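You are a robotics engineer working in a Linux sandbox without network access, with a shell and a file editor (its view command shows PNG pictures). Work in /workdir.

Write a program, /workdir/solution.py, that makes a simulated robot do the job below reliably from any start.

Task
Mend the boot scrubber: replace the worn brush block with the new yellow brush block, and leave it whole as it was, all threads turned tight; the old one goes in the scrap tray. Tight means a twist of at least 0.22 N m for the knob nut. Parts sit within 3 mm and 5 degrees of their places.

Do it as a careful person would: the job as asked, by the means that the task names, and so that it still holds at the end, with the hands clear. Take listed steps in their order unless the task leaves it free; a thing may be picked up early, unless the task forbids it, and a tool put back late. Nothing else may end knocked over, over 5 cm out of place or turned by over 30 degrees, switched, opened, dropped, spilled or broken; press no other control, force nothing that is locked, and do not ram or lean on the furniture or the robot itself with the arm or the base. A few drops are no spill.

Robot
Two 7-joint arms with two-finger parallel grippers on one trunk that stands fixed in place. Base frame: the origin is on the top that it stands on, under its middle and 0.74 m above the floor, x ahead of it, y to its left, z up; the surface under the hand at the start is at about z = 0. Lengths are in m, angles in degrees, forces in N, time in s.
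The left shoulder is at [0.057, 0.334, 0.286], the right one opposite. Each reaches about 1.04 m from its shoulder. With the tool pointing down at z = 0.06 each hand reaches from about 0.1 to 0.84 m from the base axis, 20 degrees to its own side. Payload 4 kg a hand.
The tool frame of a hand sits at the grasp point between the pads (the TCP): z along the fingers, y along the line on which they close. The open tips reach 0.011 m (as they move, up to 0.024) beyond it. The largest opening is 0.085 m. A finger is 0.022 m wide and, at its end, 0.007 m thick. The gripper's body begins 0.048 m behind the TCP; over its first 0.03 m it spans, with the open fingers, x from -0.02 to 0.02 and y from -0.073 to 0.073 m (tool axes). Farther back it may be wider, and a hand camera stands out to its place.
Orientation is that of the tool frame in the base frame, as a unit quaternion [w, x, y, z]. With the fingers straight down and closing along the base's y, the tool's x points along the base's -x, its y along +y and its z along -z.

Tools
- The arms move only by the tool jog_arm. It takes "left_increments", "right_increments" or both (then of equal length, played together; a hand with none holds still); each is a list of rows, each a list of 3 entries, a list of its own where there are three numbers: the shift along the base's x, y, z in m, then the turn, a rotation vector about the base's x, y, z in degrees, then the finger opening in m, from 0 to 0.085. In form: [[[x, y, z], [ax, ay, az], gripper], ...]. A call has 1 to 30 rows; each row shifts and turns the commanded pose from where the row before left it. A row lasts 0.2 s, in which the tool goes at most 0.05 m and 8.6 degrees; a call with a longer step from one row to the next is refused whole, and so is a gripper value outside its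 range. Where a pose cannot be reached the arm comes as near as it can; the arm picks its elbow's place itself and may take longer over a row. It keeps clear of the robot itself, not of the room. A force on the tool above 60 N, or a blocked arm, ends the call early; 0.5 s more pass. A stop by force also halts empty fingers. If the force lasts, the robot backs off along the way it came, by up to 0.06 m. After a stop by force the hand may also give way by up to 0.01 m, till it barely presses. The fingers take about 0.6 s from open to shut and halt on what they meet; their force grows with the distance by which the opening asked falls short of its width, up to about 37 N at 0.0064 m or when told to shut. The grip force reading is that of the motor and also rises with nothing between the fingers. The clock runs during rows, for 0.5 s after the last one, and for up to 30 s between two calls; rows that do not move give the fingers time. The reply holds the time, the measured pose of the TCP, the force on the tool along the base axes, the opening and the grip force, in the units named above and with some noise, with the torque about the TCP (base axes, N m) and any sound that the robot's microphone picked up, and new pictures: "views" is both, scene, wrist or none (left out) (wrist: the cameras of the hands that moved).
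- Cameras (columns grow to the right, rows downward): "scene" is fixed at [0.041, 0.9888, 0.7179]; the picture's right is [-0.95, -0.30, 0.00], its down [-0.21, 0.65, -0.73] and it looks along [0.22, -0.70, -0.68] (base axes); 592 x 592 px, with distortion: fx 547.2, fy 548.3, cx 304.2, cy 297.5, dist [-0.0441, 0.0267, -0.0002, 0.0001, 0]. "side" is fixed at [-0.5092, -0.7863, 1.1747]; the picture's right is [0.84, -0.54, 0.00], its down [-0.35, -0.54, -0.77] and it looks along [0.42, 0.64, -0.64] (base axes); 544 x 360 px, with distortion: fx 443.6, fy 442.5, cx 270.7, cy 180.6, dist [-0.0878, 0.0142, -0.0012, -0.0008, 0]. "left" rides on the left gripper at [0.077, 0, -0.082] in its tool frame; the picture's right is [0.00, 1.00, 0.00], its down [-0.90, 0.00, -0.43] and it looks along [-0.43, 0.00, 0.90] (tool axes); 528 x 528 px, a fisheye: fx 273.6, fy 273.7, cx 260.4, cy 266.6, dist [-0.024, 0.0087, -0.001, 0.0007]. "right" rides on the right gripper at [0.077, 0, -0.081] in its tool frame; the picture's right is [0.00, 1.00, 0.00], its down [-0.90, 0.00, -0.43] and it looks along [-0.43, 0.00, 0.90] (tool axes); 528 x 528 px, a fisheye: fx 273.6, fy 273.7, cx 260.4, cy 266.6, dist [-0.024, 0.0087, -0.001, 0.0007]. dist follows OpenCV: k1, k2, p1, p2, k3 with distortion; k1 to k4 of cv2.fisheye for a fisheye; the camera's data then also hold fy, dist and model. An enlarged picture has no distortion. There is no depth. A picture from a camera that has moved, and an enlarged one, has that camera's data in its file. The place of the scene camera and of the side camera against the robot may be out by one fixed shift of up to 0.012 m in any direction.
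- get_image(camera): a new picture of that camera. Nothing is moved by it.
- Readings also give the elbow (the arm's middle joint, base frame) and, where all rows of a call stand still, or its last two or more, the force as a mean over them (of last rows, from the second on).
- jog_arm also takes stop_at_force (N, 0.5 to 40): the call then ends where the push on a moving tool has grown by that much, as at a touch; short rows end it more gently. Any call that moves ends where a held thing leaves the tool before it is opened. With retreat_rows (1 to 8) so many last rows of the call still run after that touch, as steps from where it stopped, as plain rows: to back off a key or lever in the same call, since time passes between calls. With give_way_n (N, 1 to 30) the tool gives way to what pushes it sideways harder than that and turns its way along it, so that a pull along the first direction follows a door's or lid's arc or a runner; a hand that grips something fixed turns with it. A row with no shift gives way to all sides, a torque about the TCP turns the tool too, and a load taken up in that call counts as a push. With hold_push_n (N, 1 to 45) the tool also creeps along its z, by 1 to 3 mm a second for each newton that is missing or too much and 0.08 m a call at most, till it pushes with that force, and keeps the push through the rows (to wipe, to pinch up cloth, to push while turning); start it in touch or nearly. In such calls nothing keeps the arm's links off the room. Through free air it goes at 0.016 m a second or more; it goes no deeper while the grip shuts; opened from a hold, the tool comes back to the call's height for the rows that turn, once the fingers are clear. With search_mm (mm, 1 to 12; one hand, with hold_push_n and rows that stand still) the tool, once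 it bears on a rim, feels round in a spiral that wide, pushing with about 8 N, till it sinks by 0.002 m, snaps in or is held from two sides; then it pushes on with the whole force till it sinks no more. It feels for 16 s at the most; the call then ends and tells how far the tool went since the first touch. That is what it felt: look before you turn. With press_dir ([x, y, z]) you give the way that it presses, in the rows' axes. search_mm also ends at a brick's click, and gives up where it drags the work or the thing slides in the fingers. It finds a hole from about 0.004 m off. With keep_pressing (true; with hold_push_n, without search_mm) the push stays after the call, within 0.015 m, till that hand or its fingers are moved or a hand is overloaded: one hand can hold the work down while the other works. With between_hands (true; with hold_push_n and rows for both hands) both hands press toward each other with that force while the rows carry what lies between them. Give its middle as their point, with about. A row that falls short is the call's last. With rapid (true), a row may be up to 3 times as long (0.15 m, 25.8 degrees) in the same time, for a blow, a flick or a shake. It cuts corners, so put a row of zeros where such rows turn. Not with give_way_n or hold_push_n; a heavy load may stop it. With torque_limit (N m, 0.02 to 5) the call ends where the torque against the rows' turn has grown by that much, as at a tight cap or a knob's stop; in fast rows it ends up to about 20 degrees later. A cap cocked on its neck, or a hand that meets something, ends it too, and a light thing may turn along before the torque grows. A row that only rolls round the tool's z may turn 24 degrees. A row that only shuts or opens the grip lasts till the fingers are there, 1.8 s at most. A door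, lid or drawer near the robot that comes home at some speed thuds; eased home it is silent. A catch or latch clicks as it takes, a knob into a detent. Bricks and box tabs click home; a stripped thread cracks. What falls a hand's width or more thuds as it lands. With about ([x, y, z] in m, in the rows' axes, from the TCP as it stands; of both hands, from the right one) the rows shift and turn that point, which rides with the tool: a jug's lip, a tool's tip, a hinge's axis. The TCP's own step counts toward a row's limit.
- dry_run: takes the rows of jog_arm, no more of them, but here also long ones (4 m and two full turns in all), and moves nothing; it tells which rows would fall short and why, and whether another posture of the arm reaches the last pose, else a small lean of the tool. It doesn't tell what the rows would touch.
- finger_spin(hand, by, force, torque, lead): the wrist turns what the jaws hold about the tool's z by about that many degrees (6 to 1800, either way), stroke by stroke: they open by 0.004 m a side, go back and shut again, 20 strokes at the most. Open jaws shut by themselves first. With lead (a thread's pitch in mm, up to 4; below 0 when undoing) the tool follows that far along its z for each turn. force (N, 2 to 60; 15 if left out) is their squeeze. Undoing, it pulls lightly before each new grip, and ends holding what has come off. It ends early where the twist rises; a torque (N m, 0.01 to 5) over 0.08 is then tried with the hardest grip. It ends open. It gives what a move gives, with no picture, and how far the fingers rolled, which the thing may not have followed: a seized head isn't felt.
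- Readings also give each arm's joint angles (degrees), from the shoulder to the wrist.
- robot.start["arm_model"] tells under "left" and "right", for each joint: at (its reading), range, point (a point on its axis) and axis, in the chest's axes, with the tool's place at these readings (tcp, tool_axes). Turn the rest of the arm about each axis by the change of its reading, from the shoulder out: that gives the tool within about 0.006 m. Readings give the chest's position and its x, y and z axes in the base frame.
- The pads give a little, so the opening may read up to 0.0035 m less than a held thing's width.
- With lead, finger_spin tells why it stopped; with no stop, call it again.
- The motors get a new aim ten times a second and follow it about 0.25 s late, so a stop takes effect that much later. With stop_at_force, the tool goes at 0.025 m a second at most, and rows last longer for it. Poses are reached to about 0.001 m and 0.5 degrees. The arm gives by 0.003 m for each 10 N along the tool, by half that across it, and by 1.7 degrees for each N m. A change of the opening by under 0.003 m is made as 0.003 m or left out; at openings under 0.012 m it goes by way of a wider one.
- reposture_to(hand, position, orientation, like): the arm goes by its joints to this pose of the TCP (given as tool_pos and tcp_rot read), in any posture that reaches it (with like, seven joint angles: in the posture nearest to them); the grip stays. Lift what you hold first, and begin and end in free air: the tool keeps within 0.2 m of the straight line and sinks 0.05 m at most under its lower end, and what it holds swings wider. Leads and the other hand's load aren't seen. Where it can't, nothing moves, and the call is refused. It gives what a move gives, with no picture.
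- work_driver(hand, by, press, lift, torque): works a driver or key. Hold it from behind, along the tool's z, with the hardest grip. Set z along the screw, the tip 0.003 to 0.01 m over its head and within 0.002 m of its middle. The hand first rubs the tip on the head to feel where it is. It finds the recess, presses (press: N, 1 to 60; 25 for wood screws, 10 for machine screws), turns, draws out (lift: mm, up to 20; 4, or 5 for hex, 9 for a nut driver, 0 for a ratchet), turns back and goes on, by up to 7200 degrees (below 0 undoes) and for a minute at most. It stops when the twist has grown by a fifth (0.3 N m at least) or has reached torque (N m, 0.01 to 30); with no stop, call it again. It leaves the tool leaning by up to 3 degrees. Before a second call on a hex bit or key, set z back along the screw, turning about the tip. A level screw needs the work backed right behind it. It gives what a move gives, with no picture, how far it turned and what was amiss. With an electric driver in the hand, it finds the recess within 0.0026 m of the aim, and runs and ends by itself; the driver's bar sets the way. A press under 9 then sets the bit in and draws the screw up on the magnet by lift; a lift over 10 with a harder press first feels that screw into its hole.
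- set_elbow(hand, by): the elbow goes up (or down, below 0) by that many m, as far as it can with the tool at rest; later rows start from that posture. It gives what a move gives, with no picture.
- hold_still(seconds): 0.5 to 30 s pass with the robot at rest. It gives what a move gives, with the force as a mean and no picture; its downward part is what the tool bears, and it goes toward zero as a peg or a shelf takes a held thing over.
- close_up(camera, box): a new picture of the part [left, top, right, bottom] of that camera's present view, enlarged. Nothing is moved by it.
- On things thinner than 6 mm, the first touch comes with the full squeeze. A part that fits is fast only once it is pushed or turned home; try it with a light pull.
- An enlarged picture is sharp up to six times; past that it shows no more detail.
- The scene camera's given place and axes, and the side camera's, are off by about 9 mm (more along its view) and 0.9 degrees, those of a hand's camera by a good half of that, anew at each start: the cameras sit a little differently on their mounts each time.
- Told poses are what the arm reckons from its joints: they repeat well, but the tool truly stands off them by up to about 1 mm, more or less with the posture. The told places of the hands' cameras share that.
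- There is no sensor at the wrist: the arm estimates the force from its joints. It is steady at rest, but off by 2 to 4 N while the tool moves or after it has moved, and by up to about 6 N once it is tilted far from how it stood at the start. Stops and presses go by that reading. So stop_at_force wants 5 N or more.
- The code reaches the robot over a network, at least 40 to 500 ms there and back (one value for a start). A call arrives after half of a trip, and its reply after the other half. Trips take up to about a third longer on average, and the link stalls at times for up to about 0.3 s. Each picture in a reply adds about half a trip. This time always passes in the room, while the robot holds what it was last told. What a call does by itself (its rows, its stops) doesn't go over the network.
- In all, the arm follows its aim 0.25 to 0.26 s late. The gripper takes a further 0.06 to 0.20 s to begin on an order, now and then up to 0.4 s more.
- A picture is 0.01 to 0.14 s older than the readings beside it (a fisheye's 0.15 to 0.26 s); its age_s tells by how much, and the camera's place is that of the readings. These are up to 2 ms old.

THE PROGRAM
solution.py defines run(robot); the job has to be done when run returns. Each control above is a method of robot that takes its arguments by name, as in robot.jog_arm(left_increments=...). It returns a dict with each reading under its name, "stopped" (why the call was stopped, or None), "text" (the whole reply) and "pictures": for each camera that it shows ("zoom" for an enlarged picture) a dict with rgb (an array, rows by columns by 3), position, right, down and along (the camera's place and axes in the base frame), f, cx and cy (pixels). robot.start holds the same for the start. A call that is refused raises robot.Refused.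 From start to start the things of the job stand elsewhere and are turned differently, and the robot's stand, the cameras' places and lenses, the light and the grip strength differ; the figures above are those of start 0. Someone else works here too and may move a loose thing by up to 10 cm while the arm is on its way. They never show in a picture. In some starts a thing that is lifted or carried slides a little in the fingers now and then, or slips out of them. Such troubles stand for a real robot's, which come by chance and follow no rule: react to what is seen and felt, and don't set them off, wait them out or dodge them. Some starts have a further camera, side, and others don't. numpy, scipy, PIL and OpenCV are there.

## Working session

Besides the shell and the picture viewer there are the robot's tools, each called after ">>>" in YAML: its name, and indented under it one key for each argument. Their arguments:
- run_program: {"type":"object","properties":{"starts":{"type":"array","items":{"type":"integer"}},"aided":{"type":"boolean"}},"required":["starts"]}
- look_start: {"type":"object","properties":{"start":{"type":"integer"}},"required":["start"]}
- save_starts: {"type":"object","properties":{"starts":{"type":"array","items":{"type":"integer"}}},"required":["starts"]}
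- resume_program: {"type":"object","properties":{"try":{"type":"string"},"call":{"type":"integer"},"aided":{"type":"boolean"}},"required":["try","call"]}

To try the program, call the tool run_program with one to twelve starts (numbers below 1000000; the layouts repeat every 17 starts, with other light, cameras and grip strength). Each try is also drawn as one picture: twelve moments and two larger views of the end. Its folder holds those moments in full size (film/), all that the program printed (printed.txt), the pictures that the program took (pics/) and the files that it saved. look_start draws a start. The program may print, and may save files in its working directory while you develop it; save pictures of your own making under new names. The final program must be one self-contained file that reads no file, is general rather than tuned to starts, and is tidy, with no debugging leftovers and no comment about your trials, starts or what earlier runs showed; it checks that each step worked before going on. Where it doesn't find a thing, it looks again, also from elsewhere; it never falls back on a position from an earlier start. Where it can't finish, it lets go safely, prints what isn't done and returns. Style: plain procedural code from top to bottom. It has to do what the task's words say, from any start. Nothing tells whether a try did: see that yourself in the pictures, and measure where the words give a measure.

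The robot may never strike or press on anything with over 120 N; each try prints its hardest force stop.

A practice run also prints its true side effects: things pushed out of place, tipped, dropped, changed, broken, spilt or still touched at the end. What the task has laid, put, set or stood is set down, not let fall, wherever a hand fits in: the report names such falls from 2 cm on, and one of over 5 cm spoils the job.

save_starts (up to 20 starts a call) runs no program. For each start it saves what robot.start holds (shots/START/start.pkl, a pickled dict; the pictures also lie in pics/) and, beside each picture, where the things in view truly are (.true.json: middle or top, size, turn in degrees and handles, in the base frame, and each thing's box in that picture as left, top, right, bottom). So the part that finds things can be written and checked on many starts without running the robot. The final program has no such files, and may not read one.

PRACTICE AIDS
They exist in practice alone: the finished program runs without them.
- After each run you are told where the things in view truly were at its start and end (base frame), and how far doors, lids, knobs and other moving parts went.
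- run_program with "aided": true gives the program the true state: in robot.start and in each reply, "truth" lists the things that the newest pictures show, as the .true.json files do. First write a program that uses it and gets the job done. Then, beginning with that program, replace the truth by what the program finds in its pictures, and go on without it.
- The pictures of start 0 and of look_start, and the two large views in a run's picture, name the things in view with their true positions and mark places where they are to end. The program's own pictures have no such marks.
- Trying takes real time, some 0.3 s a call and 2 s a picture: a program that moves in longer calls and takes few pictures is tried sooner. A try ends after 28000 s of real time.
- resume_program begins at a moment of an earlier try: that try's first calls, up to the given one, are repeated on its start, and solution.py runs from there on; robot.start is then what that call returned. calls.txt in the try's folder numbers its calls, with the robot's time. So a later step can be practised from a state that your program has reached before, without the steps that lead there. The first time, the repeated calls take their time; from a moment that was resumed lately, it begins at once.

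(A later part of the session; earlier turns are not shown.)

>>> run_program:
  starts: [4,21]
  aided: true

```text
start 4: the program ran to its end; ended at 162 s after 66 calls; force stops 0; side effects: scrubber nut is still touched; picture: runs/005_start4/film.png
truly, at the start (base frame, m): scrubber base middle [0.308, -0.101, 0.021], turned -149.0 degrees; yellow brush block middle [0.328, -0.134, 0.029], turned -149.0 degrees; yellow brush block middle [0.37, -0.357, 0.022], turned -134.0 degrees; clamp frame middle [0.308, -0.101, 0.048], turned -149.0 degrees; knob nut middle [0.413, -0.038, 0.045], turned -149.0 degrees; knob nut middle [0.203, -0.164, 0.045], turned -149.0 degrees; worn brush block middle [0.288, -0.068, 0.029], turned -149.0 degrees; scrap tray top [0.31, 0.345, 0.004], turned -90.0 degrees; leaflet middle [0.628, 0.012, 0.133], turned -89.0 degrees; scrap tray middle [0.31, 0.345, 0.018], turned -90.0 degrees
truly, at the end (base frame, m): scrubber base middle [0.308, -0.101, 0.021], turned -149.0 degrees; yellow brush block middle [0.328, -0.134, 0.029], turned -149.0 degrees; yellow brush block middle [0.37, -0.357, 0.022], turned -134.0 degrees; clamp frame middle [0.308, -0.101, 0.048], turned -149.0 degrees; knob nut middle [0.413, -0.038, 0.079], turned -56.0 degrees; knob nut middle [0.203, -0.164, 0.045], turned -149.0 degrees; worn brush block middle [0.288, -0.068, 0.029], turned -149.0 degrees; scrap tray top [0.31, 0.345, 0.004], turned -90.0 degrees; leaflet middle [0.628, 0.012, 0.133], turned -89.0 degrees; repair log book middle [0.37, -0.585, 0.009], turned -93.0 degrees; scrap tray middle [0.31, 0.345, 0.018], turned -90.0 degrees
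0, 0)]
shut[0.002, -0.122, 0.993, 0.001] t 146.0 p [0.4132, -0.0381, 0.0739] F [-0.3, 0.1, -0.4] T [-0.03, 0.03, -0.11] w 0.0333 17.2 q [15.0, 57.8, -59.2, 89.9, 53.9, 64.6, 78.6] stop None left joints allow a turn about the tool's z of: [110.0, -340.0]
roll[0.001, 0.798, 0.602, -0.001] t 149.9 p [0.4128, -0.0384, 0.0752] F [-1.5, 0.0, -1.5] T [-0.02, -0.19, -0.1] w 0.0328 16.5 q [80.4, 56.2, 63.4, 93.0, -54.4, 66.4, -77.4] stop None left joints allow a turn about the tool's z of: [340.0, -110.0]
    [('scrubb', [0.308, -0.101, 0.021], -149.0, 0), ('clamp ', [0.308, -0.101, 0.048], -149.0, 0), ('knob n', [0.413, -0.038, 0.053], 66.0, 1), ('knob n', [0.203, -0.164, 0.045], -149.0, 0)]
open[0.002, 0.799, 0.601, -0.002] t 151.1 p [0.4128, -0.0384, 0.0754] F [-0.9, -0.2, -0.1] T [-0.01, -0.12, -0.1] w 0.0439 0.0 q [80.3, 56.0, 63.2, 93.0, -54.3, 66.3, -77.2] stop None left joints allow a turn about the tool's z of: [340.0, -110.0]
back[0.003, -0.122, 0.993, -0.001] t 155.0 p [0.4137, -0.0385, 0.0761] F [-0.9, -0.8, 0.9] T [0.14, -0.05, -0.01] w 0.0439 0.0 q [15.5, 56.7, -57.7, 90.0, 52.5, 63.5, 79.5] stop None left joints allow a turn about the tool's z of: [110.0, -340.0]
    [('scrubb', [0.308, -0.101, 0.021], -149.0, 0), ('clamp ', [0.308, -0.101, 0.048], -149.0, 0), ('knob n', [0.413, -0.038, 0.052], 65.0, 0), ('knob n', [0.203, -0.164, 0.045], -149.0, 0)]
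shut[0.002, -0.123, 0.992, 0.0] t 156.4 p [0.4131, -0.0377, 0.0751] F [-0.9, 0.6, 0.9] T [0.02, -0.12, -0.06] w 0.0328 17.0 q [15.6, 56.7, -57.5, 90.1, 52.4, 63.3, 79.3] stop None left joints allow a turn about the tool's z of: [110.0, -340.0]
roll[0.0, 0.798, 0.603, -0.004] t 160.4 p [0.4126, -0.0385, 0.0766] F [-0.2, -0.5, -0.3] T [0.1, -0.06, -0.22] w 0.0328 16.9 q [78.5, 53.8, 58.9, 92.5, -50.7, 64.1, -80.0] stop None left joints allow a turn about the tool's z of: [340.0, -110.0]
    [('scrubb', [0.308, -0.101, 0.021], -149.0, 0), ('clamp ', [0.308, -0.101, 0.048], -149.0, 0), ('knob n', [0.412, -0.038, 0.054], -56.0, 0), ('knob n', [0.203, -0.164, 0.045], -149.0, 0)]
lift[-0.001, 0.799, 0.602, -0.004] t 162.3 p [0.4131, -0.038, 0.1018] F [-0.7, 0.5, -0.1] T [0.01, -0.15, 0.01] w 0.0328 16.6 q [78.8, 51.6, 60.0, 91.2, -48.2, 66.5, -81.4] stop None left joints allow a turn about the tool's z of: [340.0, -100.0]
    [('scrubb', [0.308, -0.101, 0.021], -149.0, 0), ('clamp ', [0.308, -0.101, 0.048], -149.0, 0), ('knob n', [0.413, -0.038, 0.079], -56.0, 0), ('knob n', [0.203, -0.164, 0.045], -149.0, 0)]

start 21: the program ran to its end; ended at 149 s after 66 calls; force stops 0; side effects: scrubber nut is still touched; picture: runs/005_start21/film.png
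truly, at the start (base frame, m): scrubber base middle [0.308, -0.101, 0.021], turned -149.0 degrees; yellow brush block middle [0.328, -0.134, 0.029], turned -149.0 degrees; yellow brush block middle [0.37, -0.357, 0.022], turned -134.0 degrees; clamp frame middle [0.308, -0.101, 0.048], turned -149.0 degrees; knob nut middle [0.413, -0.038, 0.045], turned -149.0 degrees; knob nut middle [0.203, -0.164, 0.045], turned -149.0 degrees; worn brush block middle [0.288, -0.068, 0.029], turned -149.0 degrees; scrap tray top [0.31, 0.345, 0.004], turned -90.0 degrees; leaflet middle [0.628, 0.012, 0.133], turned -89.0 degrees; scrap tray middle [0.31, 0.345, 0.018], turned -90.0 degrees
truly, at the end (base frame, m): scrubber base middle [0.308, -0.101, 0.021], turned -149.0 degrees; yellow brush block middle [0.328, -0.134, 0.029], turned -149.0 degrees; yellow brush block middle [0.37, -0.357, 0.022], turned -134.0 degrees; clamp frame middle [0.308, -0.101, 0.048], turned -149.0 degrees; knob nut middle [0.413, -0.037, 0.08], turned -91.0 degrees; knob nut middle [0.203, -0.164, 0.045], turned -149.0 degrees; worn brush block middle [0.288, -0.067, 0.029], turned -149.0 degrees; scrap tray top [0.31, 0.345, 0.004], turned -90.0 degrees; leaflet middle [0.628, 0.012, 0.133], turned -89.0 degrees; repair log book middle [0.37, -0.585, 0.009], turned -93.0 degrees; scrap tray middle [0.31, 0.345, 0.018], turned -90.0 degrees
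4, 0.045], -149.0, 0)]
shut[0.002, -0.123, 0.992, 0.002] t 133.6 p [0.4132, -0.0382, 0.0736] F [0.8, -2.4, -1.4] T [0.48, 0.0, -0.05] w 0.0325 3.8 q [13.3, 61.0, -64.8, 89.8, 58.6, 68.4, 75.6] stop None left joints allow a turn about the tool's z of: [110.0, -340.0]
roll[0.003, 0.797, 0.604, -0.001] t 137.3 p [0.4128, -0.039, 0.0756] F [0.0, -2.3, 0.6] T [0.17, 0.23, -0.24] w 0.0325 38.4 q [80.1, 55.5, 62.4, 93.1, -53.7, 65.6, -78.0] stop None left joints allow a turn about the tool's z of: [340.0, -110.0]
    [('scrubb', [0.308, -0.101, 0.021], -149.0, 0), ('clamp ', [0.308, -0.101, 0.048], -149.0, 0), ('knob n', [0.413, -0.038, 0.053], 31.0, 0), ('knob n', [0.203, -0.164, 0.045], -149.0, 0)]
open[0.001, 0.798, 0.602, 0.002] t 138.5 p [0.4134, -0.0379, 0.0752] F [2.3, -2.6, -1.1] T [0.41, 0.22, -0.17] w 0.044 0.0 q [80.3, 55.7, 62.5, 93.0, -53.4, 65.4, -78.1] stop None left joints allow a turn about the tool's z of: [340.0, -110.0]
back[0.0, -0.122, 0.993, 0.002] t 142.3 p [0.4137, -0.0378, 0.0761] F [-0.8, -2.5, -1.1] T [0.39, -0.18, -0.2] w 0.044 0.1 q [14.4, 58.5, -60.8, 89.7, 54.8, 65.8, 78.1] stop None left joints allow a turn about the tool's z of: [110.0, -340.0]
    [('scrubb', [0.308, -0.101, 0.021], -149.0, 0), ('clamp ', [0.308, -0.101, 0.048], -149.0, 0), ('knob n', [0.413, -0.038, 0.052], 30.0, 0), ('knob n', [0.203, -0.164, 0.045], -149.0, 0)]
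shut[0.001, -0.124, 0.992, 0.002] t 143.3 p [0.4126, -0.0382, 0.0748] F [-3.6, -3.7, -0.6] T [0.62, -0.53, -0.14] w 0.0325 3.3 q [14.6, 58.4, -60.5, 89.8, 54.8, 65.5, 77.7] stop None left joints allow a turn about the tool's z of: [110.0, -340.0]
roll[0.003, 0.796, 0.605, 0.0] t 147.2 p [0.4129, -0.0385, 0.0759] F [-0.3, -2.9, 0.3] T [0.42, -0.13, -0.16] w 0.032 37.9 q [78.8, 53.8, 59.0, 93.0, -50.9, 63.4, -80.1] stop None left joints allow a turn about the tool's z of: [340.0, -110.0]
    [('scrubb', [0.308, -0.101, 0.021], -149.0, 0), ('clamp ', [0.308, -0.101, 0.048], -149.0, 0), ('knob n', [0.413, -0.038, 0.054], -91.0, 0), ('knob n', [0.203, -0.164, 0.045], -149.0, 0)]
lift[0.004, 0.797, 0.604, 0.0] t 148.9 p [0.4128, -0.0377, 0.1017] F [-1.7, -2.2, -2.0] T [0.43, -0.37, -0.08] w 0.032 38.7 q [79.3, 51.4, 60.3, 91.9, -48.4, 65.7, -81.5] stop None left joints allow a turn about the tool's z of: [340.0, -100.0]
    [('scrubb', [0.308, -0.101, 0.021], -149.0, 0), ('clamp ', [0.308, -0.101, 0.048], -149.0, 0), ('knob n', [0.413, -0.037, 0.08], -91.0, 0), ('knob n', [0.203, -0.164, 0.045], -149.0, 0)]
```

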